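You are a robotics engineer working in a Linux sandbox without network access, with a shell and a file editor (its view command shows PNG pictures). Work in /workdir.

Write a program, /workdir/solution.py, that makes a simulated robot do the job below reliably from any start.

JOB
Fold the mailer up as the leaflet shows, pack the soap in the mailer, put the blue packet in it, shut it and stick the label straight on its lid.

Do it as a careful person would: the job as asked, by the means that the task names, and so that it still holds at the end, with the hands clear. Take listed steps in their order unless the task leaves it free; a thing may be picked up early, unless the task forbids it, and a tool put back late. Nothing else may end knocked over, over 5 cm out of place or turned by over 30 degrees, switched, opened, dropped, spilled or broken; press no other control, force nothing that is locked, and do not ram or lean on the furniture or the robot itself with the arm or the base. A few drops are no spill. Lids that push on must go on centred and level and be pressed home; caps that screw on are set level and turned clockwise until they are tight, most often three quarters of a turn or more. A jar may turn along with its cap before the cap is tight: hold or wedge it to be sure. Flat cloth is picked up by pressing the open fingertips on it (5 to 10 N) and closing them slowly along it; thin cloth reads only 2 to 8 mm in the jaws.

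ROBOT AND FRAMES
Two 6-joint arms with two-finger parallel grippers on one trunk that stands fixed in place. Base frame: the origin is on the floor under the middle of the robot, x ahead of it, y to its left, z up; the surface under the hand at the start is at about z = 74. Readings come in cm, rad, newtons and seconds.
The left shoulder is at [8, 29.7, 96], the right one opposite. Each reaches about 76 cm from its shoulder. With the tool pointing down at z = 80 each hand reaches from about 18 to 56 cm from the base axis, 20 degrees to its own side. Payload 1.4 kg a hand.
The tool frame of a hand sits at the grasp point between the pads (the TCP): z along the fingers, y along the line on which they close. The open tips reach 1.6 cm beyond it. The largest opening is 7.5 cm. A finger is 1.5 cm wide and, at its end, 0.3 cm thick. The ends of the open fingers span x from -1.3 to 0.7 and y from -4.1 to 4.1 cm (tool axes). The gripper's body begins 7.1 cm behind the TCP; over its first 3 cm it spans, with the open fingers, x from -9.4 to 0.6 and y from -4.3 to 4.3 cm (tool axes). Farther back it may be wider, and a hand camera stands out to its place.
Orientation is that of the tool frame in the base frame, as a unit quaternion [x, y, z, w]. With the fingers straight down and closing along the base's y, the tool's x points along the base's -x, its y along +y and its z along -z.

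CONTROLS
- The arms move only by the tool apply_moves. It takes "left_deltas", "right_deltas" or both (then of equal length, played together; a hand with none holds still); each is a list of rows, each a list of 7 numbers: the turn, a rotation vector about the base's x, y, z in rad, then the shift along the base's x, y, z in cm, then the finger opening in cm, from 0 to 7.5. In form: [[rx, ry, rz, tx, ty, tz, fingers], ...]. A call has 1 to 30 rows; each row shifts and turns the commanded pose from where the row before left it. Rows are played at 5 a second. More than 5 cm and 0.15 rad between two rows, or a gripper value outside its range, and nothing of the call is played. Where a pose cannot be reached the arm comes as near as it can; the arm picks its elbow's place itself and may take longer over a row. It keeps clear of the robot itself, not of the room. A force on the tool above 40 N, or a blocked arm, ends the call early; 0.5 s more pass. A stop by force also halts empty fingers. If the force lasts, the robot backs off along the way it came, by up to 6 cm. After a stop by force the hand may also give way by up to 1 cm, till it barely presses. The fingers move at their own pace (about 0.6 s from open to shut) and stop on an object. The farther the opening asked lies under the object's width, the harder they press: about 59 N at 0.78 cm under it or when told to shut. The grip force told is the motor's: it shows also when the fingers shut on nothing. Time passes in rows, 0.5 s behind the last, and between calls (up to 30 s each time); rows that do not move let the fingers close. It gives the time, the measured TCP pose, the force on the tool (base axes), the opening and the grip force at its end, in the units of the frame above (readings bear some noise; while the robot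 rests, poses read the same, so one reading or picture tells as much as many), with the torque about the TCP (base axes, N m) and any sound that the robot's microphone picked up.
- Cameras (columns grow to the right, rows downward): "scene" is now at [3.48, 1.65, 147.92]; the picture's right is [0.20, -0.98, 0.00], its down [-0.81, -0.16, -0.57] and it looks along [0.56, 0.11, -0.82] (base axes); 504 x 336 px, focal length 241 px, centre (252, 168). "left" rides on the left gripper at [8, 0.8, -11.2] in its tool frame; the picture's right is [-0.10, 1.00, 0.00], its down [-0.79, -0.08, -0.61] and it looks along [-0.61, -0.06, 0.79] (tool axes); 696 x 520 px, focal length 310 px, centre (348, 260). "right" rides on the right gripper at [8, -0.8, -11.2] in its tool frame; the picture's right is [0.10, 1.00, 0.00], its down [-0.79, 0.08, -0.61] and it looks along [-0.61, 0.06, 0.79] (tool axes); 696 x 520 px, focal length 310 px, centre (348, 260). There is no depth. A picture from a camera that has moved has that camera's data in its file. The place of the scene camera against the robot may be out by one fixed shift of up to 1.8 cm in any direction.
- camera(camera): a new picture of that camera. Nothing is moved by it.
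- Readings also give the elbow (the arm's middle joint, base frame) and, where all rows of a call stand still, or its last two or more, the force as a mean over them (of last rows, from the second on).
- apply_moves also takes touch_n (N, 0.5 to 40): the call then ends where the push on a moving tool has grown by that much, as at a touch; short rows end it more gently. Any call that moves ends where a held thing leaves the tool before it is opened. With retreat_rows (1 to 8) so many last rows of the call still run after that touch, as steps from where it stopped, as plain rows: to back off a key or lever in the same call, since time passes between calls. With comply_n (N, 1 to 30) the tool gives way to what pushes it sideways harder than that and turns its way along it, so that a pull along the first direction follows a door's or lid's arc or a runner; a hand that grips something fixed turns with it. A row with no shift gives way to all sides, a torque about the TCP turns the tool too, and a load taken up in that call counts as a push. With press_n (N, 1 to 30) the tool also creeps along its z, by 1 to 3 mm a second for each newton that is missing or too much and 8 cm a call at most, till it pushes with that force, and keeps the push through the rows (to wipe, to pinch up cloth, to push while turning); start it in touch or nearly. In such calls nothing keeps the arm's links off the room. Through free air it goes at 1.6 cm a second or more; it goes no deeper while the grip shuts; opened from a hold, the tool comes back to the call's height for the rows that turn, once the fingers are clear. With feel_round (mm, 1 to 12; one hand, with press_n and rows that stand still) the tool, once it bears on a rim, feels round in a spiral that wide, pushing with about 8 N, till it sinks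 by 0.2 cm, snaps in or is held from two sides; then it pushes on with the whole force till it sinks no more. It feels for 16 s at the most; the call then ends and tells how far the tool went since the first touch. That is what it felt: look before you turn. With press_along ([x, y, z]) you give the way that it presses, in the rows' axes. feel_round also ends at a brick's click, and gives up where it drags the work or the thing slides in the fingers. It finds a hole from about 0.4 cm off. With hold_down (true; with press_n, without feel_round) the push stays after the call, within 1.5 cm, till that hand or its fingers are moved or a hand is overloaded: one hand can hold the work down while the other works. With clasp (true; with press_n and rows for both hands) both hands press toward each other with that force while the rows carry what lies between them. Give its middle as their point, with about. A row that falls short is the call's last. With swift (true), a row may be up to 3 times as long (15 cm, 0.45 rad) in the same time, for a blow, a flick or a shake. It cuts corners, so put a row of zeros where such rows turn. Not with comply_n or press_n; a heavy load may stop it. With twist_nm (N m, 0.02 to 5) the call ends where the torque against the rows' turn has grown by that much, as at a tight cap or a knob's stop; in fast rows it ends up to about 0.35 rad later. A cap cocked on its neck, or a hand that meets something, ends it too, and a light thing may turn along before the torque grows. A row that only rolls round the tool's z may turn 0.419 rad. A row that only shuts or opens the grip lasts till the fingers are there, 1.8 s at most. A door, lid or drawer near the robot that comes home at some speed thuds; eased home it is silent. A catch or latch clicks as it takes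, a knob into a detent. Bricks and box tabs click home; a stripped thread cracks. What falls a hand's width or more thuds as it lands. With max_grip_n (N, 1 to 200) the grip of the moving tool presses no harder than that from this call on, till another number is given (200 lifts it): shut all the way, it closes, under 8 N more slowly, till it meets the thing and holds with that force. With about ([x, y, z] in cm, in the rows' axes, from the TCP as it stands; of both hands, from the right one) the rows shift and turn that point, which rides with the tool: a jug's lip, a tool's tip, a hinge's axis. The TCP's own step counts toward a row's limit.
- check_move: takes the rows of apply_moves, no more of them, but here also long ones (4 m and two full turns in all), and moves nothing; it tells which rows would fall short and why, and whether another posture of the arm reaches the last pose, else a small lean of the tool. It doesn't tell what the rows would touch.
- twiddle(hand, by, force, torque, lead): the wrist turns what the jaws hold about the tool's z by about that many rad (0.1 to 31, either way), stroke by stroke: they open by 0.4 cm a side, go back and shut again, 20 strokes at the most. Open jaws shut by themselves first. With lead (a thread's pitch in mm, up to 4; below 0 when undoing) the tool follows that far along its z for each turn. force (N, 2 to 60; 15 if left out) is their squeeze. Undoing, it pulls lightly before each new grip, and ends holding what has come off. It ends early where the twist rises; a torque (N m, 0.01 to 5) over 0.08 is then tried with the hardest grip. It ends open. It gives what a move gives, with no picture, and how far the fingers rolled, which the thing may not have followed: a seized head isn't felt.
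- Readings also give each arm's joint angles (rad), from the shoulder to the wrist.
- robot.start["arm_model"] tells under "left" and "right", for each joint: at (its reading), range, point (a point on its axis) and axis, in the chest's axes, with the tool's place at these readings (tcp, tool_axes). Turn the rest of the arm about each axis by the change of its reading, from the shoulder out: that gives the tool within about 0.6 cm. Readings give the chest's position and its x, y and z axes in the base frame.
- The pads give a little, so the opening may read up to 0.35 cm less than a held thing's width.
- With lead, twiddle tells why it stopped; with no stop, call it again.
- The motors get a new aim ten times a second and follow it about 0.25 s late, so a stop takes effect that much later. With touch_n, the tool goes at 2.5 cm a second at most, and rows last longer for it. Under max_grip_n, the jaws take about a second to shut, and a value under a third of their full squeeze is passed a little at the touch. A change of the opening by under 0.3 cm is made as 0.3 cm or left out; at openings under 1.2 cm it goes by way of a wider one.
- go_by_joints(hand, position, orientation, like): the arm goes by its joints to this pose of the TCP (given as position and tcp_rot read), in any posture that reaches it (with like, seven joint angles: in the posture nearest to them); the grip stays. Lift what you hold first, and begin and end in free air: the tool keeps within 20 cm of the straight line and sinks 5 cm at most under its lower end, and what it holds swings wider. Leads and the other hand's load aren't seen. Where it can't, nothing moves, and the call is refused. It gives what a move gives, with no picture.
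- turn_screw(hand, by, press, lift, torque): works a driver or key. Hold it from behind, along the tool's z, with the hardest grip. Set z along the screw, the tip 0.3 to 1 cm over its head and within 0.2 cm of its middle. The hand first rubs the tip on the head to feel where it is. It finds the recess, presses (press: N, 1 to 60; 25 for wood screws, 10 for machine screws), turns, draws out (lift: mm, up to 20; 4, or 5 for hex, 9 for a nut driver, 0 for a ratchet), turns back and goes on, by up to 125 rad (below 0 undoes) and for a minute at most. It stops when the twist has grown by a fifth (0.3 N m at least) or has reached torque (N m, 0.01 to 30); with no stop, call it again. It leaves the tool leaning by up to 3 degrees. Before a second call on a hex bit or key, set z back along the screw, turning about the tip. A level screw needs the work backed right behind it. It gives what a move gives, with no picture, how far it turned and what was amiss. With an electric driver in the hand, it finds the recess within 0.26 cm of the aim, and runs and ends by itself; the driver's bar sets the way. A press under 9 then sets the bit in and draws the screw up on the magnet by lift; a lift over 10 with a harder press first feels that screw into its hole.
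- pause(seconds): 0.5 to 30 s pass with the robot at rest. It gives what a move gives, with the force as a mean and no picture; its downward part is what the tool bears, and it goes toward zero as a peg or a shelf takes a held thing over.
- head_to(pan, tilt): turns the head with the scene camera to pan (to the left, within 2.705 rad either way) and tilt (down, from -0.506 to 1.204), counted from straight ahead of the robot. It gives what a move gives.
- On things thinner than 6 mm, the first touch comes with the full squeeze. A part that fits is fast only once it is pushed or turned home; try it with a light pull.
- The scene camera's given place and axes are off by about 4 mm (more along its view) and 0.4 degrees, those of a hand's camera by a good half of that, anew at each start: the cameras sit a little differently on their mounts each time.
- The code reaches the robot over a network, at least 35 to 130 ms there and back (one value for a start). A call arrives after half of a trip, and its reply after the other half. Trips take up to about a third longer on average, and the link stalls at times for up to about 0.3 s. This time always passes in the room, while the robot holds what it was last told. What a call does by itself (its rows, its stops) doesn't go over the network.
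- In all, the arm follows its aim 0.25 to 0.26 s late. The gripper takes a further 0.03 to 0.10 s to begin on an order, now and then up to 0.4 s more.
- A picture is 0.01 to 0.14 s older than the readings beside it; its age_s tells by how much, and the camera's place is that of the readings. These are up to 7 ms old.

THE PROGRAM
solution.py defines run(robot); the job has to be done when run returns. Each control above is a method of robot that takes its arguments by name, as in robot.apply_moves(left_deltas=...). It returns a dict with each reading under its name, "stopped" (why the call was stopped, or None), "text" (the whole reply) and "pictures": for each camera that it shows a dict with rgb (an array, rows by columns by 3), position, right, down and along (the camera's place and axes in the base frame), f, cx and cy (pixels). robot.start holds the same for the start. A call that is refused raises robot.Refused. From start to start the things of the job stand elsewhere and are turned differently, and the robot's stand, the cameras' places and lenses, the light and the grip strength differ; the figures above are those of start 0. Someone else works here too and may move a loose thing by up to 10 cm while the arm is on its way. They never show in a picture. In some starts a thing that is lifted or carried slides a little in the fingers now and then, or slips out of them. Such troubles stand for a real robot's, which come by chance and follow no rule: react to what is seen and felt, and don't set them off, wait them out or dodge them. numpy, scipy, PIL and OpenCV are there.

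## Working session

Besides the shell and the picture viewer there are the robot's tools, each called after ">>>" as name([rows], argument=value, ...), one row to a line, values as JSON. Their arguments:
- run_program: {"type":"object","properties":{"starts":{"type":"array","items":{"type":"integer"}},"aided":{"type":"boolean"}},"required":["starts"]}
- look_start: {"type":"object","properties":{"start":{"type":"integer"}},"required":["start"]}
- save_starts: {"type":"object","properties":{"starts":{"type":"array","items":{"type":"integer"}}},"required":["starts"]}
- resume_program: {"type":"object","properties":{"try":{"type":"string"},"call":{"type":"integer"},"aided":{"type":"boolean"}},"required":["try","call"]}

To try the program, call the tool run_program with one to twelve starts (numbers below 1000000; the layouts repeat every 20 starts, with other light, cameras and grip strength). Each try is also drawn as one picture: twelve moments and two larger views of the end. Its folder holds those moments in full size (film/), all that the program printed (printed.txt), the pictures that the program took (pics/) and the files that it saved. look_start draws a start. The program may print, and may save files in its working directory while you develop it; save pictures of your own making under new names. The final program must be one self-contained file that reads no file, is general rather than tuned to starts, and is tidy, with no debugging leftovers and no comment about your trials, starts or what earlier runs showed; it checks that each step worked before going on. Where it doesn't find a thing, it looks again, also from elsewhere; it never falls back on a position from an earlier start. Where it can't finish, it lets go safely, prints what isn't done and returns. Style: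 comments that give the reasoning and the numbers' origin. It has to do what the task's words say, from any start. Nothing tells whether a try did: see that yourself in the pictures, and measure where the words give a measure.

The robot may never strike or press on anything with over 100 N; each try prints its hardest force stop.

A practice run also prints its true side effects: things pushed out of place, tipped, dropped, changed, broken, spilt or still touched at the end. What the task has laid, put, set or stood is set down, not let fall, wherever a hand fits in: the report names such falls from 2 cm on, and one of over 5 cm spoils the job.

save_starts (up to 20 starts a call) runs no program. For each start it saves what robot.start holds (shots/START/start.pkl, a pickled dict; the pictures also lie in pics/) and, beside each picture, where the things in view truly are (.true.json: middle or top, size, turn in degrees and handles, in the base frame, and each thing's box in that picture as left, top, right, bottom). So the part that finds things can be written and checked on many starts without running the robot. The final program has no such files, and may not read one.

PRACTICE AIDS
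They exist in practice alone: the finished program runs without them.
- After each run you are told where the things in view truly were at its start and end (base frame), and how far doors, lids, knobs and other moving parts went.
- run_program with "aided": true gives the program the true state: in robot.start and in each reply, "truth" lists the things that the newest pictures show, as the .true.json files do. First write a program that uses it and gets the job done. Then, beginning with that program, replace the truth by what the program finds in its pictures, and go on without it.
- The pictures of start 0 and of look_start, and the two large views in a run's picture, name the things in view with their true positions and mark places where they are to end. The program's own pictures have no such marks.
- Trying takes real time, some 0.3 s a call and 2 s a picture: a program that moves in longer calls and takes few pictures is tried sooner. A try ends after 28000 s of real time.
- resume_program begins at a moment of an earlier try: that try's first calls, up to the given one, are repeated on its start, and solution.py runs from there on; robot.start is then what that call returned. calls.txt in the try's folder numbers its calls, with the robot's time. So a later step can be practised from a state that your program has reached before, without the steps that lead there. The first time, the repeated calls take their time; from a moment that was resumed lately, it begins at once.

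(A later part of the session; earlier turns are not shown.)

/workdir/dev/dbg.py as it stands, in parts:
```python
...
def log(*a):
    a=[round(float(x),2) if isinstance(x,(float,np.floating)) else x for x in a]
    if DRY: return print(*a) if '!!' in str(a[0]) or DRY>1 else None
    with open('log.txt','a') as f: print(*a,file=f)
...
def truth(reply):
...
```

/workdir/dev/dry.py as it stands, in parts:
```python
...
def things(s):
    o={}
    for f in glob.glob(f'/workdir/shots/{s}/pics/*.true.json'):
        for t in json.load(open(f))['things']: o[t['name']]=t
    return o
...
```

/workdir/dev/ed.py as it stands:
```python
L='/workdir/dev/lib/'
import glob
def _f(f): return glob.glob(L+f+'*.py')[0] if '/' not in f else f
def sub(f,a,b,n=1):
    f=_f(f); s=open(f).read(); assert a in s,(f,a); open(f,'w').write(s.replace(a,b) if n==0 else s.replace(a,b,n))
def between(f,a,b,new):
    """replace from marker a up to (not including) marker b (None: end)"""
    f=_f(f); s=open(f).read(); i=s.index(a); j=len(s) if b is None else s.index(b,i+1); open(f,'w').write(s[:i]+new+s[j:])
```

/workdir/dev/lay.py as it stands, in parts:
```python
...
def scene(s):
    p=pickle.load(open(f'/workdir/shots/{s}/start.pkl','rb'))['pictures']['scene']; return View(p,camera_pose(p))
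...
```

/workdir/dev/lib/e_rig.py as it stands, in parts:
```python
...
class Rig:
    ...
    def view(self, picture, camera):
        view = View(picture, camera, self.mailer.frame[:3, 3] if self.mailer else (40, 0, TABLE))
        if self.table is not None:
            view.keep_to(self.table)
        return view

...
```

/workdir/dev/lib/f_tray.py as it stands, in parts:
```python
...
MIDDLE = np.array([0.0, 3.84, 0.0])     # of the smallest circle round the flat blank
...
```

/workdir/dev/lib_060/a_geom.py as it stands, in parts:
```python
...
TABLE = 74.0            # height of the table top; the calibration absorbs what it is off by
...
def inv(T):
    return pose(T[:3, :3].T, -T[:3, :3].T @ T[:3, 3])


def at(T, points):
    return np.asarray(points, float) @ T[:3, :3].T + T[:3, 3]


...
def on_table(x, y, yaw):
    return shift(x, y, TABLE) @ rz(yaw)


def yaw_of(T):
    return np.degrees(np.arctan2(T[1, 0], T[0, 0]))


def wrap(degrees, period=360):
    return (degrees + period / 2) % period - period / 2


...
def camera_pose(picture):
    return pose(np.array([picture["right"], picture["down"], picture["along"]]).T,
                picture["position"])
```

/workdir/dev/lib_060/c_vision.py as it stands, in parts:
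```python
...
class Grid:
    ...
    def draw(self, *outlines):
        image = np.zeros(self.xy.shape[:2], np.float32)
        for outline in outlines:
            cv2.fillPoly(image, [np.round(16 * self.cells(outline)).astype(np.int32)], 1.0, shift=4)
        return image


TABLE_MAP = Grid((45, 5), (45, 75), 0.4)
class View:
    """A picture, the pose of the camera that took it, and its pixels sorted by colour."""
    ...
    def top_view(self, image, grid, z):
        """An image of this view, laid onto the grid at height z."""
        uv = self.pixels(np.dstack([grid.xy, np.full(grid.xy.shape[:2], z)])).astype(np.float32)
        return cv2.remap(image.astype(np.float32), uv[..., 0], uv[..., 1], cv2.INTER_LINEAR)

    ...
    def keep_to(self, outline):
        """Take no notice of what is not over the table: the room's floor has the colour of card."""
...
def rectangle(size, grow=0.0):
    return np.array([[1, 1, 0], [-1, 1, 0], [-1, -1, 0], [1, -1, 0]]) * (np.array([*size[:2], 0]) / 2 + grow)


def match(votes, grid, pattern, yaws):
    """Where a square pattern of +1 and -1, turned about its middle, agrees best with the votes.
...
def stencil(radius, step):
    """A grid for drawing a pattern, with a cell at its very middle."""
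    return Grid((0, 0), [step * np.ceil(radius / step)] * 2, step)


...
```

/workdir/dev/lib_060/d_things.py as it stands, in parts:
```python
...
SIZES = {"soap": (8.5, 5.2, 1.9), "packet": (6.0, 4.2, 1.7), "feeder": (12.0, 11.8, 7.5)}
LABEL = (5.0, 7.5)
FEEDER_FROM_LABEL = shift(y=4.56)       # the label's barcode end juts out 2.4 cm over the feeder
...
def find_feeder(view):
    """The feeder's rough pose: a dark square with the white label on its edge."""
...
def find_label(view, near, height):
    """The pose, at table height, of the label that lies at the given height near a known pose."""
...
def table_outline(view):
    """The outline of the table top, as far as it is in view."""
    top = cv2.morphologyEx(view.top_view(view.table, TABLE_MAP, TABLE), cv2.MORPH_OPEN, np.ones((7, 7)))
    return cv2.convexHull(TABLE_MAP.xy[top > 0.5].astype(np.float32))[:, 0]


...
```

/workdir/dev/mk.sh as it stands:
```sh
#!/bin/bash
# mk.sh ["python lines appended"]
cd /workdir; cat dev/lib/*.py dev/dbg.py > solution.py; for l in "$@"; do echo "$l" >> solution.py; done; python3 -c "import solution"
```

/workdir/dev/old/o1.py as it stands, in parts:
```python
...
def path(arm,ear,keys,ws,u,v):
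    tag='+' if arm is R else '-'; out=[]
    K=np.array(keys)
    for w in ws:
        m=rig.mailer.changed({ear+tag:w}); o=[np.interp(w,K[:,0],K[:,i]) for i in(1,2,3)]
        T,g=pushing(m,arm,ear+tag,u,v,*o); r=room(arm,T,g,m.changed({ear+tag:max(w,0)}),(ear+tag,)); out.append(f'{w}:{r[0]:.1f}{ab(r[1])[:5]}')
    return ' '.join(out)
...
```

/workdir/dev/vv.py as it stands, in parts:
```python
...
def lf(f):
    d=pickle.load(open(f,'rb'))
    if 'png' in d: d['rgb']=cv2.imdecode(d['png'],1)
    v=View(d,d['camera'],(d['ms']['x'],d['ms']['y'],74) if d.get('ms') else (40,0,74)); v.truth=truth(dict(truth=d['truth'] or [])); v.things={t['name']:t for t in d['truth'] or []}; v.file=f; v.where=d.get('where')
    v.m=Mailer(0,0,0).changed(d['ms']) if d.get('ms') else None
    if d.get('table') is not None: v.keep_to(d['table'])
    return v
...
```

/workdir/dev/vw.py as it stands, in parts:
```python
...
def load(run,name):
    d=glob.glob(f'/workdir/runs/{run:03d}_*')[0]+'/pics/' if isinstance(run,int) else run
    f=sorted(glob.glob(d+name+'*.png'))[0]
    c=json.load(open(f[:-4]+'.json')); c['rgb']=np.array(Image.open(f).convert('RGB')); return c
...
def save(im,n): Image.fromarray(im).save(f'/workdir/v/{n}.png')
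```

```bash
cd /workdir; cat dev/lib/c_vision.py
```

```text
# --------------------------------------------------------------------------- seeing

class Grid:
    """Square cells on a level plane; x runs along the columns and y along the rows."""

    def __init__(self, middle, half, step):
        self.step = step
        self.origin = np.asarray(middle[:2], float) - half
        self.xy = np.dstack(np.meshgrid(*(np.arange(0, 2 * h, step) for h in half))) + self.origin

    def cells(self, points):
        return ((np.asarray(points)[..., :2] - self.origin) / self.step).astype(np.float32)

    def draw(self, *outlines):
        image = np.zeros(self.xy.shape[:2], np.float32)
        for outline in outlines:
            cv2.fillPoly(image, [np.round(16 * self.cells(outline)).astype(np.int32)], 1.0, shift=4)
        return image


TABLE_MAP = Grid((45, 5), (45, 75), 0.4)


class View:
    """A picture, the pose of the camera that took it, and its pixels sorted by colour."""

    def __init__(self, picture, camera, subject):
        self.rgb = np.asarray(picture["rgb"], np.float32)
        self.camera = camera
        self.f = picture["f"]
        self.pixel = np.linalg.norm(camera[:3, 3] - subject) / self.f       # its size at the subject
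        self.centre = np.array([picture["cx"], picture["cy"]]) - 0.5
        soft = cv2.GaussianBlur(self.rgb, (0, 0), 0.7)
        self.warmth = soft[..., 0] - soft[..., 2]
        # Colours are log ratios to green, which takes out shade, counted from those of the teal
        # table top, which takes out the camera's cast. As (red, blue), card then reads about
        # (0.49, -0.26), greys (0.3, 0), the soap's cream (0.33, -0.1) and the packet (0, 0.7).
        red, green, blue = np.moveaxis(np.log(soft + 3), 2, 0)
        red, blue = red - green, blue - green
        teal = (red < -0.15) & (np.abs(blue + 0.09) < 0.2) & (soft[..., 1] > 35)
        zero = [np.median(c[teal]) for c in (red, green, blue)] if teal.mean() > 0.02 else (-0.28, 4.7, -0.09)
        red, self.light, blue = red - zero[0], green - zero[1], blue - zero[2]
        self.table = (red < 0.14) & (np.abs(blue) < 0.2) & (soft[..., 1] > 14)
        self.card = (0.88 * red - 0.47 * blue > 0.44) & (blue < -0.12) & (red < 0.95)
        self.blue = (blue > 0.3) & (soft[..., 2] > 35)
        plain = ~(self.table | self.card | self.blue) & (red < 0.7)
        self.dark = plain & (self.light < -0.25)
        self.pale = plain & ~self.dark

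    @cached_property
    def votes(self):
        """+1 on card and -1 on the table, but nothing on the blurred pixels at their borders."""
        card, table = (cv2.erode(mask.astype(np.float32), np.ones((3, 3))) for mask in (self.card, self.table))
        return card - table

    def pixels(self, points, camera=None):
        p = at(inv(self.camera if camera is None else camera), points)
        return p[..., :2] / np.maximum(p[..., 2:], 0.1) * self.f + self.centre

    def shows(self, point):
        return bool(np.all(np.abs(self.pixels(point) - self.centre) < self.centre))

    def on_level(self, pixels, z):
        """Where the rays through these pixels meet the level plane at height z."""
        flat = (np.asarray(pixels, float) - self.centre) / self.f
        rays = np.concatenate([flat, np.ones_like(flat[..., :1])], -1) @ self.camera[:3, :3].T
        return self.camera[:3, 3] + rays * (z - self.camera[2, 3]) / np.minimum(rays[..., 2:], -1e-3)

    def top_view(self, image, grid, z):
        """An image of this view, laid onto the grid at height z."""
        uv = self.pixels(np.dstack([grid.xy, np.full(grid.xy.shape[:2], z)])).astype(np.float32)
        return cv2.remap(image.astype(np.float32), uv[..., 0], uv[..., 1], cv2.INTER_LINEAR)

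    def within(self, points):
        """The pixels within the points' convex hull."""
        hull = cv2.convexHull(self.pixels(points).clip(-9e3, 9e3).astype(np.int32))
        return cv2.fillConvexPoly(np.zeros(self.card.shape, np.uint8), hull, 1) > 0

    def keep_to(self, outline):
        """Take no notice of what is not over the table: the room's floor has the colour of card."""
        pixels = np.dstack(np.indices(self.card.shape)[::-1])
        top, high = (cv2.remap(TABLE_MAP.draw(outline), TABLE_MAP.cells(self.on_level(pixels, TABLE + z)),
                               None, cv2.INTER_NEAREST) > 0 for z in (0, 8))
        self.card &= top
        for mask in (self.blue, self.dark, self.pale):
            mask &= top | high

    def cover(self, mailer):
        """The pixels that the mailer would cover if nothing stood before it."""
        cover = np.zeros(self.card.shape, np.uint8)
        for name, T in mailer.placements().items():
            corners = self.pixels(at(T, facing(PANELS[name][2], T, self.camera)))
            cv2.fillPoly(cover, [np.round(16 * corners.clip(-2e3, 2e3)).astype(np.int32)], 1, shift=4)
        return cover


def facing(points, placement, camera):
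    """A panel's points, on its face toward the camera: the cut edges are dark and don't show."""
    above = (camera[:3, 3] - placement[:3, 3]) @ placement[:3, 2] > 0
    return np.c_[points[:, :2], np.full(len(points), CARD * above)]


def sample(image, pixels):
    return map_coordinates(image.astype(np.float32), [pixels[..., 1], pixels[..., 0]], order=1, cval=np.nan)


def rectangle(size, grow=0.0):
    return np.array([[1, 1, 0], [-1, 1, 0], [-1, -1, 0], [1, -1, 0]]) * (np.array([*size[:2], 0]) / 2 + grow)


def match(votes, grid, pattern, yaws):
    """Where a square pattern of +1 and -1, turned about its middle, agrees best with the votes.

    Returns the agreement (1 at best) and (x, y, yaw).
    """
    pattern = pattern / np.where(pattern > 0, 2 * pattern[pattern > 0].sum(), -2 * pattern[pattern < 0].sum())
    half = len(pattern) // 2
    votes = cv2.copyMakeBorder(votes, half, half, half, half, cv2.BORDER_CONSTANT, value=0)
    found = []
    for yaw in yaws:
        turned = cv2.warpAffine(pattern.astype(np.float32),
                                cv2.getRotationMatrix2D((half, half), -float(yaw), 1), pattern.shape)
        _, score, _, cell = cv2.minMaxLoc(cv2.matchTemplate(votes, turned, cv2.TM_CCORR))
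        found.append((score, (*(grid.origin + grid.step * np.array(cell)), yaw)))
    return max(found)


def stencil(radius, step):
    """A grid for drawing a pattern, with a cell at its very middle."""
    return Grid((0, 0), [step * np.ceil(radius / step)] * 2, step)


def find_blank(view):
    """Match the flat blank's shape to the card-coloured part of a top view."""
    votes = view.top_view(1.0 * view.card - view.table, TABLE_MAP, TABLE + CARD)
    shape = stencil(29, TABLE_MAP.step).draw(*(outline for _, _, outline in PANELS.values()))
    band = np.ones((11, 11))            # only 2 cm to either side of the outline count
    score, place = match(votes, TABLE_MAP, 2 * shape - cv2.erode(shape, band) - cv2.dilate(shape, band),
                         range(-180, 180, 3))
    return Mailer(*place) if score > 0.45 else None


def _edge_samples():
    """For each panel, points 6 mm apart along its outline and their outward normals."""
    samples = {}
    for name, (_, _, outline) in PANELS.items():
        points, normals = [], []
        for a, b in zip(outline, np.roll(outline, -1, 0)):
            count = int(np.linalg.norm(b - a) / 0.6)
            if count > 1:
                points += [a + (b - a) * (k + 0.5) / count for k in range(count)]
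                normals += [unit([b[1] - a[1], a[0] - b[0], 0])] * count
        samples[name] = np.c_[points, np.zeros(len(points))], np.array(normals)
    return samples


EDGE_SAMPLES = _edge_samples()


class Outline:
    """The mailer's outline against the table in one view, paired with edges in the picture."""

    def __init__(self, view, mailer, reach):
        self.view = view
        names, points, inner, outer, along = [], [], [], [], []
        for index, (name, T) in enumerate(mailer.placements().items()):
            p, n = EDGE_SAMPLES[name]
            p = facing(p, T, view.camera)
            names += [index] * len(p)
            points.append(p)
            inner.append(at(T, p))
            outer.append(at(T, p + 0.02 * n))
            along.append(at(T, p + 0.02 * np.cross(UP, n)))
        uv = view.pixels(np.vstack(inner))
        normal = unit(view.pixels(np.vstack(along)) - uv)[:, ::-1] * [1, -1]
        normal *= np.sign(((view.pixels(np.vstack(outer)) - uv) * normal).sum(1))[:, None]
        free = sample(view.cover(mailer), uv + 3 * normal) == 0
        uv, normal = uv[free], normal[free]

        # Along each normal, take the steepest fall in warmth that has card within and table without.
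        offsets = np.arange(-reach - 7, reach + 7.1, 0.5)
        line = uv[:, None] + offsets[:, None] * normal[:, None]
        warmth, card, table = (sample(image, line) for image in (view.warmth, view.card, view.table))
        fall = np.nan_to_num(np.roll(warmth, 1, 1) - np.roll(warmth, -1, 1))
        fits = (np.roll(card, 6, 1) > 0.5) & (np.fmax(np.roll(table, -7, 1), np.roll(table, -14, 1)) > 0.5)
        score = fall * fits * (np.abs(offsets) <= reach)
        rows, k = np.arange(len(uv)), score.argmax(1)
        a, b, c = fall[rows, k - 1], fall[rows, k], fall[rows, k + 1]
        fine = np.clip(0.25 * (a - c) / np.minimum(a - 2 * b + c, -1e-6), -0.5, 0.5)
        found = score[rows, k] > 3
        self.panel = np.array(names)[free][found]
        self.points = np.vstack(points)[free][found]
        self.normal = normal[found]
        self.seen = (uv + normal * (offsets[k] + fine)[:, None])[found]

    def misses(self, mailer, camera=None):
        """Pixels between each outline point and the edge that it was paired with."""
        T = np.array(list(mailer.placements().values()))[self.panel]
        points = np.einsum("nij,nj->ni", T[:, :3, :3], self.points) + T[:, :3, 3]
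        return ((self.view.pixels(points, camera) - self.seen) * self.normal).sum(1)


def soften(misses, scale):
    """Residuals whose squares grow only slowly beyond scale, so wrong pairs do little harm."""
    return np.sign(misses) * np.sqrt(np.log1p((misses / scale) ** 2))


def locate_camera(view, mailer, reaches):
    """Move view.camera until the known mailer fits the picture.

    Returns how well each direction of the pose is pinned down (a weight matrix), or None.
    """
    for reach in reaches:
        outline, start, scale = Outline(view, mailer, reach), view.camera, max(0.5, reach / 6)
        fit = least_squares(lambda v: np.r_[soften(outline.misses(mailer, start @ twist(v)), scale),
                                            v * [0.5, 0.5, 0.5, 0.2, 0.2, 0.2]],
                            np.zeros(6), max_nfev=12)
        view.camera = start @ twist(fit.x)
    good = np.abs(outline.misses(mailer)) < 0.7
    if good.sum() < 70 or good.mean() < 0.75:
        return None
    # The arm repeats its pose to about 0.4 mm and 0.08 degrees, however sharp the picture is.
    spread = np.linalg.inv(fit.jac.T @ fit.jac) + np.diag([0.04] * 3 + [0.08] * 3) ** 2
    return np.linalg.cholesky(np.linalg.inv(spread)).T


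def agreement(views, mailer):
    """How much more card than table shows within the mailer's shape, in square cm."""
    return sum(view.pixel ** 2 * view.votes[view.cover(mailer).view(bool)].sum() for view in views)


def misfit(view, mailer):
    """Card that shows outside the mailer's shape and table that shows inside it, as a share of it."""
    cover, slack = view.cover(mailer), np.ones((3, 3))
    wrong = view.table & (cv2.erode(cover, slack) > 0) | view.card & (cv2.dilate(cover, slack) == 0)
    near = view.within(at(mailer.frame, rectangle((64, 64))))
    return np.count_nonzero(cv2.erode((wrong & near).astype(np.uint8), slack[1:, 1:])) / max(cover.sum(), 1)


def search_mailer(view, mailer):
    """Where, within 15 cm and 45 degrees, the mailer as it is folded covers the most card."""
    guesses = [mailer.moved(shift(x, y) @ mailer.frame @ rz(yaw))
               for x in range(-15, 16, 3) for y in range(-15, 16, 3) for yaw in range(-45, 46, 15)]
    return max(guesses, key=lambda guess: agreement([view], guess))


def fit_mailer(views, mailer, spreads):
    """Adjust the parts of the mailer's state named in spreads (their likely errors) to the views."""
    keys = list(spreads)
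    scales = np.array([spreads[k] for k in keys])
    start = np.array([mailer[k] for k in keys])

    def state(v):
        return mailer.changed(dict(zip(keys, start + v * scales)))

    def gain(v):
        return agreement(views, state(v)) - 0.5 * v @ v

    # Roughly: cover as much card and as little table as can be.
    v = np.zeros(len(keys))
    best = gain(v)
    for step in (1, 1, 1, 0.5, 0.5, 0.25, 0.25):
        for change in np.vstack([np.eye(len(v)), -np.eye(len(v))]) * step:
            while (better := gain(v + change)) > best:
                v, best = v + change, better
    # Finely: lay its outline on the edges between card and table.
    for reach in (6, 3):
        outlines, scale = [Outline(view, state(v), reach) for view in views], max(1.0, reach / 4)
        v = least_squares(lambda v: np.concatenate(
            [soften(o.misses(state(v)), scale) for o in outlines] + [0.7 * v]), v, max_nfev=10).x
    return state(v)
```

```bash
cd /workdir; python3 dev/vv.py 42:60 39 h0 s600 && cp v/a.png v/b.png && python3 dev/vv.py 42:60 39 h0 s600 m && python3 -c "
from PIL import Image
import numpy as np
Image.fromarray(np.hstack([np.array(Image.open(f'v/{n}.png')) for n in 'ba'])[:400]).save('v/a.png')"; grep -c 'max(-angle / 2' dev/lib/f_tray.py
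```

```text
1
```

View /workdir/v/a.png

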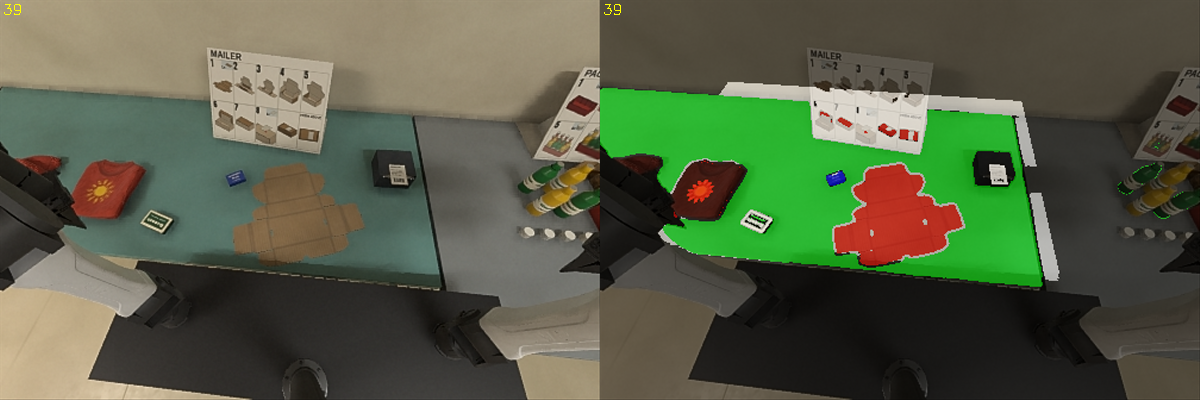

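```bash
cd /workdir; cat > /tmp/t3.py <<'EOF'
import sys; sys.path.insert(0,'/workdir/dev')
from vv import *
import json
def ff(view,mode):
    if mode==0: im=1.0 * (view.pale & (view.light > 0.2)) - view.dark
    elif mode==1: im=1.0*view.pale-view.dark
    else: im=(view.pale|view.dark)*np.clip(2*view.light+mode/10,-1,1)
    votes = view.top_view(im, TABLE_MAP, TABLE + SIZES["feeder"][2])
    grid = stencil(13, TABLE_MAP.step)
    label, top = grid.draw(rectangle(LABEL, -0.3)), grid.draw(at(FEEDER_FROM_LABEL, rectangle(SIZES["feeder"], -0.3)))
    return match(votes, TABLE_MAP, label - top * (1 - label), range(-180, 180, 6))
def show(tag,v,t):
    o=[]
    for mode in (0,1,6,9):
        s,p=ff(v,mode); o.append(f'{s:.2f}'+('' if t is None else f'({np.hypot(p[0]-t["centre"][0],p[1]-t["centre"][1]):.1f},{wrap(p[2]-t["yaw"]):.0f})'))
    print(tag,*o)
for d in sorted(glob.glob('/workdir/runs/060_*')):
    fs=sorted(glob.glob(d+'/view_*scene.pkl'),key=lambda f:int(f.split('_')[-2]))
    v=lf(fs[3]); show(d[-2:],v,v.things.get('label'))
    if 'END' in open(d+'/log.txt').read(): show('   none',lf(fs[-1]),None)
for s in range(20):
    st=pickle.load(open(f'/workdir/shots/{s}/start.pkl','rb')); p=st['pictures']['scene']; v=View(p,camera_pose(p),(40,0,74)); v.keep_to(table_outline(v))
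    th={t['name']:t for f in glob.glob(f'/workdir/shots/{s}/pics/*scene.true.json') for t in json.load(open(f))['things']}
    show(f's{s}',v,th.get('label'))
EOF
python3 /tmp/t3.py
```

```text
40 0.84(0.5,2) 0.87(0.5,2) 0.68(0.5,2) 0.57(0.1,2)
   none 0.55 0.51 0.49 0.49
42 0.50(1.7,-2) 0.86(1.7,-2) 0.78(1.7,-2) 0.79(1.7,-2)
46 0.83(0.9,-3) 0.88(0.9,-3) 0.66(0.9,-3) 0.62(0.6,-177)
   none 0.49 0.52 0.48 0.48
47 0.76(0.8,4) 0.87(0.8,4) 0.79(0.8,4) 0.70(0.8,4)
   none 0.52 0.57 0.51 0.47
48 0.87(0.7,1) 0.85(0.5,1) 0.58(0.5,7) 0.48(0.5,31)
50 0.86(0.8,0) 0.90(0.8,0) 0.76(0.9,0) 0.65(0.9,12)
52 0.86(0.7,7) 0.85(0.5,1) 0.62(0.5,7) 0.60(1.3,67)
53 0.89(0.2,1) 0.86(0.6,1) 0.61(0.2,13) 0.51(0.6,25)
55 0.89(0.2,-1) 0.89(0.2,-1) 0.71(0.2,-1) 0.58(0.2,-1)
   none 0.50 0.63 0.49 0.49
57 0.87(1.1,4) 0.90(1.1,4) 0.80(1.2,4) 0.69(1.2,4)
58 0.88(0.5,0) 0.88(0.9,0) 0.68(0.9,0) 0.56(0.9,6)
59 0.90(0.9,4) 0.90(0.7,4) 0.68(0.7,10) 0.56(0.7,10)
   none 0.47 0.50 0.48 0.49
s0 0.78(34.9,-118) 0.79(34.9,-118) 0.75(86.8,-88) 0.74(13.5,110)
s1 0.87(1.2,2) 0.89(1.2,2) 0.69(1.2,2) 0.68(108.2,-88)
s2 0.87(30.3,-92) 0.89(29.9,-92) 0.88(29.9,-92) 0.89(29.9,-92)
s3 0.92(1.5,2) 0.90(1.5,2) 0.74(19.3,-112) 0.78(19.1,-106)
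s4 0.76(46.7,-117) 0.75(17.0,69) 0.74(16.5,93) 0.73(16.8,69)
s5 0.89(1.8,1) 0.88(1.8,1) 0.72(67.4,-119) 0.68(67.4,-119)
s6 0.79(1.5,-4) 0.78(1.8,164) 0.75(21.2,-52) 0.76(21.2,-52)
s7 0.89(1.7,4) 0.90(2.0,4) 0.74(2.0,4) 0.68(61.1,-134)
s8 0.90(1.1,1) 0.89(1.3,1) 0.74(65.4,109) 0.76(31.1,97)
s9 0.85(1.7,8) 0.82(1.7,14) 0.74(33.9,-118) 0.74(33.9,-118)
s10 0.89(2.0,0) 0.88(2.1,6) 0.77(34.4,-120) 0.77(34.4,-120)
s11 0.90(2.0,0) 0.90(2.3,0) 0.74(78.1,-132) 0.75(36.0,54)
s12 0.77(48.2,169) 0.79(46.5,133) 0.74(85.4,127) 0.70(51.6,-155)
s13 0.88(1.2,7) 0.84(1.6,7) 0.76(109.6,-47) 0.74(109.6,-59)
s14 0.87(0.9,0) 0.90(0.9,0) 0.80(0.9,0) 0.74(30.7,-54)
s15 0.77(22.6,-78) 0.78(22.4,-72) 0.78(22.4,-72) 0.78(22.8,-78)
s16 0.77(47.4,96) 0.77(47.6,96) 0.77(47.2,96) 0.77(47.2,96)
s17 0.90(2.0,4) 0.89(2.0,4) 0.86(34.8,-110) 0.85(35.0,-122)
s18 0.88(2.5,0) 0.91(2.5,0) 0.85(2.5,0) 0.77(2.5,0)
s19 0.89(1.1,4) 0.88(0.7,4) 0.69(83.7,-134) 0.76(34.5,70)
```

```bash
cd /workdir; cat > /tmp/e4.py <<'EOF'
import sys; sys.path.insert(0,'/workdir/dev')
from ed import *
between('d_t','def find_feeder(view):','def find_label(','''def find_feeder(view):
    """The feeder's rough pose: a dark square with the white label on its edge."""
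    grid = stencil(13, TABLE_MAP.step)
    label, top = grid.draw(rectangle(LABEL, -0.3)), grid.draw(at(FEEDER_FROM_LABEL, rectangle(SIZES["feeder"], -0.3)))
    found = []
    for limit in (-0.5, -0.2, 0.15):        # between black and white, in deep shade and in full light
        votes = view.top_view((view.pale | view.dark) * np.sign(view.light - limit), TABLE_MAP, TABLE + SIZES["feeder"][2])
        found.append(match(votes, TABLE_MAP, label - top * (1 - label), range(-180, 180, 6)))
    score, place = max(found)
    view.score = score
    return on_table(*place) @ FEEDER_FROM_LABEL if score > 0.72 else None


''')
EOF
python3 /tmp/e4.py; dev/mk.sh; cat > /tmp/t3.py <<'EOF'
import sys; sys.path.insert(0,'/workdir/dev')
from vv import *
import json
def show(tag,v,t):
    p=find_feeder(v); p=None if p is None else p@inv(FEEDER_FROM_LABEL)
    print(tag,f'{v.score:.2f}'+('' if t is None or p is None else f'({np.hypot(p[0,3]-t["centre"][0],p[1,3]-t["centre"][1]):.1f},{wrap(yaw_of(p)-t["yaw"]):.0f})'),end='; ')
for d in sorted(glob.glob('/workdir/runs/060_*')+glob.glob('/workdir/runs/058_*')):
    fs=sorted(glob.glob(d+'/view_*scene.pkl'),key=lambda f:int(f.split('_')[-2]))
    v=lf(fs[3]); show(d[-2:],v,v.things.get('label'))
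    if 'END' in open(d+'/log.txt').read(): show('none',lf(fs[-1]),None)
EOF
python3 /tmp/t3.py; echo; dev/lg 52 0-2 220 60 | tail -12; grep -E 'SITES|BLOCKS' runs/060_start52/log.txt runs/060_start48/log.txt; dev/lg 48 2-2 150 60 | grep -E 'SEE slide|TROUBLE|STEP'
```

```text
24 0.92(1.3,3); 25 0.90(1.0,1); 27 0.89(0.8,4); 29 0.93(0.9,2); 31 0.90(0.3,6); 37 0.90(1.5,4); 40 0.87(0.5,2); none 0.63; 42 0.89(1.7,-2); 46 0.88(0.9,-3); none 0.67; 47 0.87(0.8,4); none 0.60; 48 0.89(0.5,7); 50 0.91(0.8,-6); 52 0.87(0.7,1); 53 0.92(0.2,1); 55 0.91(0.2,-1); none 0.71; 57 0.91(1.1,4); 58 0.90(0.5,0); 59 0.92(0.9,4); none 0.73; 
   SEE see_walls:2 77s x=48.1(-0.3) y=-17.9(-0.5) yaw=-17(-0.9) front=0(+0) back=-0 rock=0(+0) mis=0.012 0s |
   SEE slide_blank:4 78s x=48.1(-0.3) y=-17.9(-0.5) yaw=-17(-0.9) mis=0.012 0s |
!! TROUBLE 2 the blank is out of reach ['fold_front', 'lift_lid', 'slide_blank'] x=48.4 y=-17.4 yaw=-16.0
STEP 2 folding the front wall call 78 t=137 real=172
   SEE see_walls:2 79s x=48.1(-0.3) y=-17.9(-0.5) yaw=-17(-0.9) front=0(+0) back=-0 rock=0(+0) mis=0.012 0s |
   SEE slide_blank:4 80s x=48.1(-0.3) y=-17.9(-0.5) yaw=-17(-0.8) mis=0.013 0s |
!! TROUBLE 2 the blank is out of reach ['fold_front', 'lift_lid', 'slide_blank'] x=48.4 y=-17.4 yaw=-16.0
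STEP 2 folding the front wall call 80 t=137 real=186
   SEE see_walls:2 81s x=48.1(-0.3) y=-17.9(-0.5) yaw=-17(-0.9) front=0(+0) back=-0 rock=0(+0) mis=0.013 0s |
   SEE slide_blank:4 82s x=48.1(-0.3) y=-17.9(-0.5) yaw=-17(-0.9) mis=0.013 0s |
!! TROUBLE 2 the blank is out of reach ['fold_front', 'lift_lid', 'slide_blank'] x=48.4 y=-17.4 yaw=-16.0
GAVE UP
runs/060_start52/log.txt:SITES lift=34,5,-60 walls=34,5,-99 ears-=39,4,-90 ears+=39,4,-90 side+=39,4,-86 side-=39,4,-90 pack=39,4,-90 wing=39,4,-90 shut=40,6,-90
runs/060_start52/log.txt:BLOCKS feeder=58,-36,-72/12x12x8 soap=33,33,36/8x5x2 packet=31,2,62/6x4x2 thing 1=81,-2,-85/43x21x30 thing 2=48,57,-93/22x24x6 thing 3=33,78,-90/4x4x6 thing 4=51,79,-90/2x4x6 thing 5=56,79,-90/2x4x6
runs/060_start48/log.txt:SITES lift=32,3,-56 walls=30,-5,-91 ears-=39,8,-90 ears+=39,4,-90 side+=39,8,-82 side-=39,4,-90 pack=39,4,-90 wing=39,4,-90 shut=40,6,-90
runs/060_start48/log.txt:BLOCKS feeder=44,-30,-96/12x12x8 soap=35,39,56/8x5x2 packet=47,26,142/6x4x2 thing 1=73,9,-82/43x29x30 thing 2=37,63,-88/23x24x6 thing 3=32,77,-95/5x4x6
STEP 2 folding the front wall call 61 t=116 real=138
   SEE slide_blank:4 63s x=32.6(-0.6) y=-1.6(-0.0) yaw=135(-0.3) mis=0.010 0s |
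   SEE slide_blank:4 73s,74l,75r x=32.2(-0.7) y=0.4(-0.1) yaw=154(-0.0) mis=0.004 0s |
   SEE slide_blank:4 84s,85l,86r x=33.2(-0.7) y=2.1(-0.0) yaw=153(-0.1) mis=0.007 0s |
   SEE slide_blank:4 95s,96l,97r x=31.7(-0.7) y=3.0(-0.1) yaw=-197(+0.0) mis=0.005 0s |
   SEE slide_blank:4 106s,107l,108r x=30.0(-0.7) y=3.7(-0.0) yaw=-190(+0.1) mis=0.000 0s |
   SEE slide_blank:4 117s,118l,119r x=28.7(-0.8) y=4.2(+0.0) yaw=-183(+0.1) mis=0.000 0s |
   SEE slide_blank:4 128s,129l,130r x=27.8(-1.2) y=4.6(+0.0) yaw=-179(+1.4) mis=0.000 0s |
   SEE slide_blank:4 139s,140l,141r x=28.1(-0.8) y=4.9(-0.0) yaw=-180(+0.1) mis=0.000 0s |
   SEE slide_blank:4 151s,152l,153r x=27.8(-0.8) y=5.8(-0.1) yaw=-171(+0.0) mis=0.000 0s |
   SEE slide_blank:4 162s,163l,164r x=25.8(-2.8) y=4.9(-1.2) yaw=-161(+7.8) mis=0.006 0s |
   SEE slide_blank:4 170s,171l,172r x=27.9(-0.7) y=6.2(+0.2) yaw=-169(+0.0) mis=0.000 0s |
   SEE slide_blank:4 181s,182l,183r x=27.8(-0.7) y=6.2(+0.1) yaw=-167(+0.1) mis=0.000 0s |
   SEE slide_blank:4 192s,193l,194r x=27.8(-0.8) y=6.3(+0.1) yaw=-166(+0.3) mis=0.000 0s |
   SEE slide_blank:4 203s,204l,205r x=27.6(-0.8) y=6.3(+0.0) yaw=-161(+0.4) mis=0.000 0s |
   SEE slide_blank:4 214s,215l,216r x=24.8(-3.7) y=3.5(-3.0) yaw=-133(+26.5) mis=0.030 0s |
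!! TROUBLE 2 the blank does not follow the hands ['fold_front', 'lift_lid', 'slide_blank'] x=28.5 y=6.3 yaw=-159.2
STEP 2 folding the front wall call 224 t=382 real=597
   SEE slide_blank:4 226s x=28.0(-0.5) y=6.4(-0.0) yaw=-159(-0.1) mis=0.000 0s |
   SEE slide_blank:4 236s,237l,238r x=27.8(-0.8) y=6.6(+0.1) yaw=-158(+0.4) mis=0.000 0s |
   SEE slide_blank:4 247s,248l,249r x=28.0(-0.7) y=6.5(+0.1) yaw=-153(+0.2) mis=0.003 0s |
   SEE slide_blank:4 258s,259l,260r x=27.6(-0.7) y=6.3(+0.1) yaw=-145(+0.2) mis=0.003 0s |
   SEE slide_blank:4 269s,270l,271r x=27.4(-0.7) y=5.9(+0.1) yaw=-136(+0.1) mis=0.000 0s |
   SEE slide_blank:4 280s,281l,282r x=27.0(-0.7) y=5.5(+0.0) yaw=-127(+0.4) mis=0.001 0s |
   SEE slide_blank:4 291s,292l,293r x=27.1(-0.7) y=5.0(+0.0) yaw=-117(+0.3) mis=0.005 0s |
   SEE slide_blank:4 301s,302l x=29.1(-0.7) y=4.1(+0.1) yaw=-92(+0.1) mis=0.000 0s |
   SEE slide_blank:4 312s,313r x=30.6(-0.7) y=3.1(+0.3) yaw=-66(+0.1) mis=0.000 0s |
   SEE slide_blank:4 322s,323l,324r x=31.6(-0.6) y=2.9(+0.1) yaw=-58(+0.4) mis=0.010 0s |
!! TROUBLE 2 the lid did not come up ['fold_front', 'lift_lid'] x=32.2 y=2.8 yaw=-58.7
STEP 2 folding the front wall call 344 t=601 real=962
   SEE slide_blank:4 346s x=31.8(-0.6) y=2.8(-0.0) yaw=-60(+0.2) mis=0.010 0s |
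```

```bash
cd /workdir; python3 - <<'EOF'
import sys; sys.path.insert(0,'/workdir/dev')
from ed import *
sub('d_t','if score > 0.72 else None','if score > 0.78 else None')
EOF
dev/mk.sh; python3 dev/vv.py 48:60 63 139 214 215 l s400 c4 h30; dev/lg 48 2-2f 130 60 | grep -v SEE | sed -n 2,50p
```

```text
140 drag:23 follow L e1.6,-0.3,-0.2 F4,-0,7 R e-1.6,-0.9,-0.4 F-2,-3,7 | y=0.5 yaw=154
142 drag:25 follow L e0.1,0.1,-0.7 R e-0.0,-0.1,-0.8 |
159 drag:23 follow L e-0.2,-0.6,-0.3 F-2,-2,4 R e-0.4,-0.5,-0.3 F-2,-3,9 | x=34.0 y=2.1
160 drag:25 follow L e-0.0,-0.0,-0.6 R e-0.0,0.0,-0.5 |
174 drag:23 follow L e1.7,-0.5,-0.2 F3,-0,7 R | x=32.5 y=3.0 yaw=163
176 drag:25 follow L e-0.1,0.1,-0.7 R e0.0,-0.1,-0.5 |
191 drag:23 follow L e1.7,-0.6,-0.3 F2,-1,6 R e-1.0,-0.4,-0.3 | x=30.8 y=3.7 yaw=169
192 drag:25 follow L e0.1,-0.1,-0.7 R e-0.0,-0.1,-0.4 |
209 drag:23 follow L e1.7,-0.5,-0.3 F2,0,6 R e-1.2,-0.5,-0.3 | x=29.6 y=4.2 yaw=176
210 drag:25 follow L e0.0,0.0,-0.6 R e-0.1,-0.0,-0.5 |
226 drag:23 follow L e2.2,-0.6,-0.2 F2,1,5 R e-1.3,-0.6,-0.3 F-3,-1,4 | x=28.9 y=4.6 yaw=179
227 drag:25 follow L e0.0,0.1,-0.7 R e-0.1,0.0,-0.5 |
243 drag:23 follow L e2.1,-0.7,-0.2 F4,-0,5 R e-1.3,-0.6,-0.3 F-3,-2,4 |
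244 drag:25 follow L e0.0,-0.1,-0.7 R e0.0,0.1,-0.5 | y=5.0
263 drag:23 follow L e1.7,0.4,-0.2 F4,4,6 R e-1.5,-0.9,-0.4 F-4,-3,3 | y=5.9 yaw=-171
264 drag:25 follow L e-0.2,0.1,-0.6 R e0.1,-0.1,-0.9 |
284 drag:23 follow L e2.2,-0.4,-0.2 F3,0,4 R e-1.6,-0.6,-0.3 F-3,-1,5 |
285 drag:25 follow L e0.2,0.1,-0.7 R e-0.1,0.1,-0.6 |
306 drag:23 follow L e1.9,-0.4,-0.3 F2,0,8 R e-1.5,-0.6,-0.3 | yaw=-167
307 drag:25 follow L e-0.1,0.1,-0.7 R e0.0,0.0,-0.5 |
323 drag:23 follow L e2.3,-0.5,-0.2 F5,1,6 R e-1.7,-0.7,-0.3 F-3,-1,5 | x=28.5 y=6.3
324 drag:25 follow L e0.0,-0.0,-0.8 R e0.0,0.0,-0.7 |
340 drag:23 follow L e1.9,-0.5,-0.2 F3,1,8 R e-1.1,-0.4,-0.3 | yaw=-162
341 drag:25 follow L e-0.1,-0.1,-0.7 R e-0.1,0.1,-0.5 |
357 drag:23 follow L e2.2,-0.3,-0.3 F4,1,5 R e-1.6,-0.7,-0.3 F-4,-2,4 | yaw=-159
358 drag:25 follow L e0.0,0.1,-0.7 R e0.0,-0.1,-0.6 |
!! TROUBLE 2 the blank does not follow the hands ['fold_front', 'lift_lid', 'slide_blank'] x=28.5 y=6.3 yaw=-159.2
```

View /workdir/v/a.png

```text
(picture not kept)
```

```bash
cd /workdir; grep -c 'score > 0.78' dev/lib/d_things.py; cat > /tmp/t4.py <<'EOF'
import sys; sys.path.insert(0,'/workdir/dev')
from vv import *
for d in sorted(glob.glob('/workdir/runs/060_*')+glob.glob('/workdir/runs/058_*')):
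    fs=sorted(glob.glob(d+'/view_*scene.pkl'),key=lambda f:int(f.split('_')[-2])); o=[]; last=None
    for f in fs[:70]:
        D=pickle.load(open(f,'rb'))
        if D['where'].startswith('slide_blank'):
            t=truth(D); m=D['ms']; tab=D['table']
            if last: o.append(f"{wrap(t['yaw']-last['yaw']):.0f}/{wrap(m['yaw']-last['yaw']):.0f}@{at(on_table(t['x'],t['y'],t['yaw']),MIDDLE)[0]:.0f},{t['yaw']:.0f}")
            else: o.append(f"[{t['x']:.0f},{t['y']:.0f},{t['yaw']:.0f}]")
            last=t
    if o: print(d[-2:],'edge',np.round([np.interp(0,*zip(*sorted([(y,x) for x,y in tab if x<35])))]),*o)
EOF
python3 /tmp/t4.py
```

```text
1
24 edge [25.] [42,14,-76] 20/12@38,-56 -7/-8@37,-64
25 edge [24.] [52,1,112] -7/-7@48,105 -6/-6@47,99 -14/-14@46,86 -14/-14@45,72 -28/-27@43,43 -38/-48@41,5 -37/-52@39,-32 -19/-28@37,-51 -7/-9@38,-58
29 edge [17.] [34,-2,-135] 13/17@36,-122 14/17@36,-108 11/12@37,-97 9/11@37,-88 13/17@37,-75 10/15@36,-65
31 edge [20.] [42,-10,-33] -0/0@43,-33 -8/-5@42,-41 -0/0@41,-41 -11/-9@39,-53 -11/-7@37,-64
37 edge [18.] [29,12,-71] 18/23@32,-53 2/5@32,-51 0/47@32,-51
40 edge [24.] [51,7,37] -19/-26@46,18 -36/-52@43,-18 -33/-42@39,-51 -8/-9@39,-59
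46 edge [20.] [41,-11,129] 18/26@37,147 16/25@37,163 15/26@36,178 11/26@35,-171 14/26@36,-157 14/26@35,-143 16/28@35,-127 20/27@36,-107 25/27@36,-82 21/22@37,-61 -1/-1@37,-62
47 edge [24.] [40,-0,-70] 5/5@41,-65 1/5@38,-63
48 edge [17.] [33,-2,135] 19/28@31,154 -1/-0@32,153 10/29@31,163 6/28@30,169 7/28@29,177 3/28@29,179 1/29@29,180 9/48@29,-171 2/27@29,-169 0/0@29,-169 2/28@29,-167 1/28@29,-166 4/28@30,-162 2/28@30,-159 0/0@30,-159 1/27@30,-158 5/27@30,-153 8/28@31,-145 9/28@31,-136 8/27@31,-128 10/26@31,-118 26/28@34,-92 25/36@35,-66 8/10@35,-59 -1/-1@36,-60
50 edge [21.] [27,-9,-91] 5/8@32,-86 8/8@33,-78 3/5@34,-75 3/5@34,-72 6/4@35,-66 4/3@36,-62 2/2@36,-60
52 edge [24.] [48,-17,-16] 0/-1@49,-16 0/-1@49,-16
53 edge [20.] [38,13,-71] 7/5@39,-64 8/4@37,-57 -1/-1@37,-57 -1/-1@37,-58
55 edge [17.] [32,-1,-81] 4/4@37,-77 3/4@37,-74 4/4@37,-70 3/3@38,-67 3/3@38,-64 5/4@38,-59
57 edge [17.] [29,12,-71] 10/9@33,-61 10/9@34,-51
58 edge [19.] [35,-1,-115] -1/-1@38,-116 11/12@38,-105 12/11@37,-93 36/33@37,-57
59 edge [19.] [37,-0,-142] -1/0@39,-143 8/13@39,-135 9/14@39,-125 19/26@38,-106 24/27@38,-82 19/22@38,-63
```

```bash
cd /workdir; ls runs/060_start48/film | head -20; python3 -c "
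from PIL import Image
import glob
fs=sorted(glob.glob('runs/060_start48/film/*')); print(Image.open(fs[0]).size)
ims=[Image.open(fs[k]) for k in (2,3,4)]
w,h=ims[0].size; o=Image.new('RGB',(w*3,h))
for k,i in enumerate(ims): o.paste(i,(k*w,0))
o.resize((1500,int(1500*h/w/3))).save('v/a.png')"
```

```text
00_0s.png
01_142s.png
02_324s.png
03_433s.png
04_520s.png
05_614s.png
06_753s.png
07_822s.png
08_868s.png
09_910s.png
10_972s.png
11_1033s.png
(640, 400)
```

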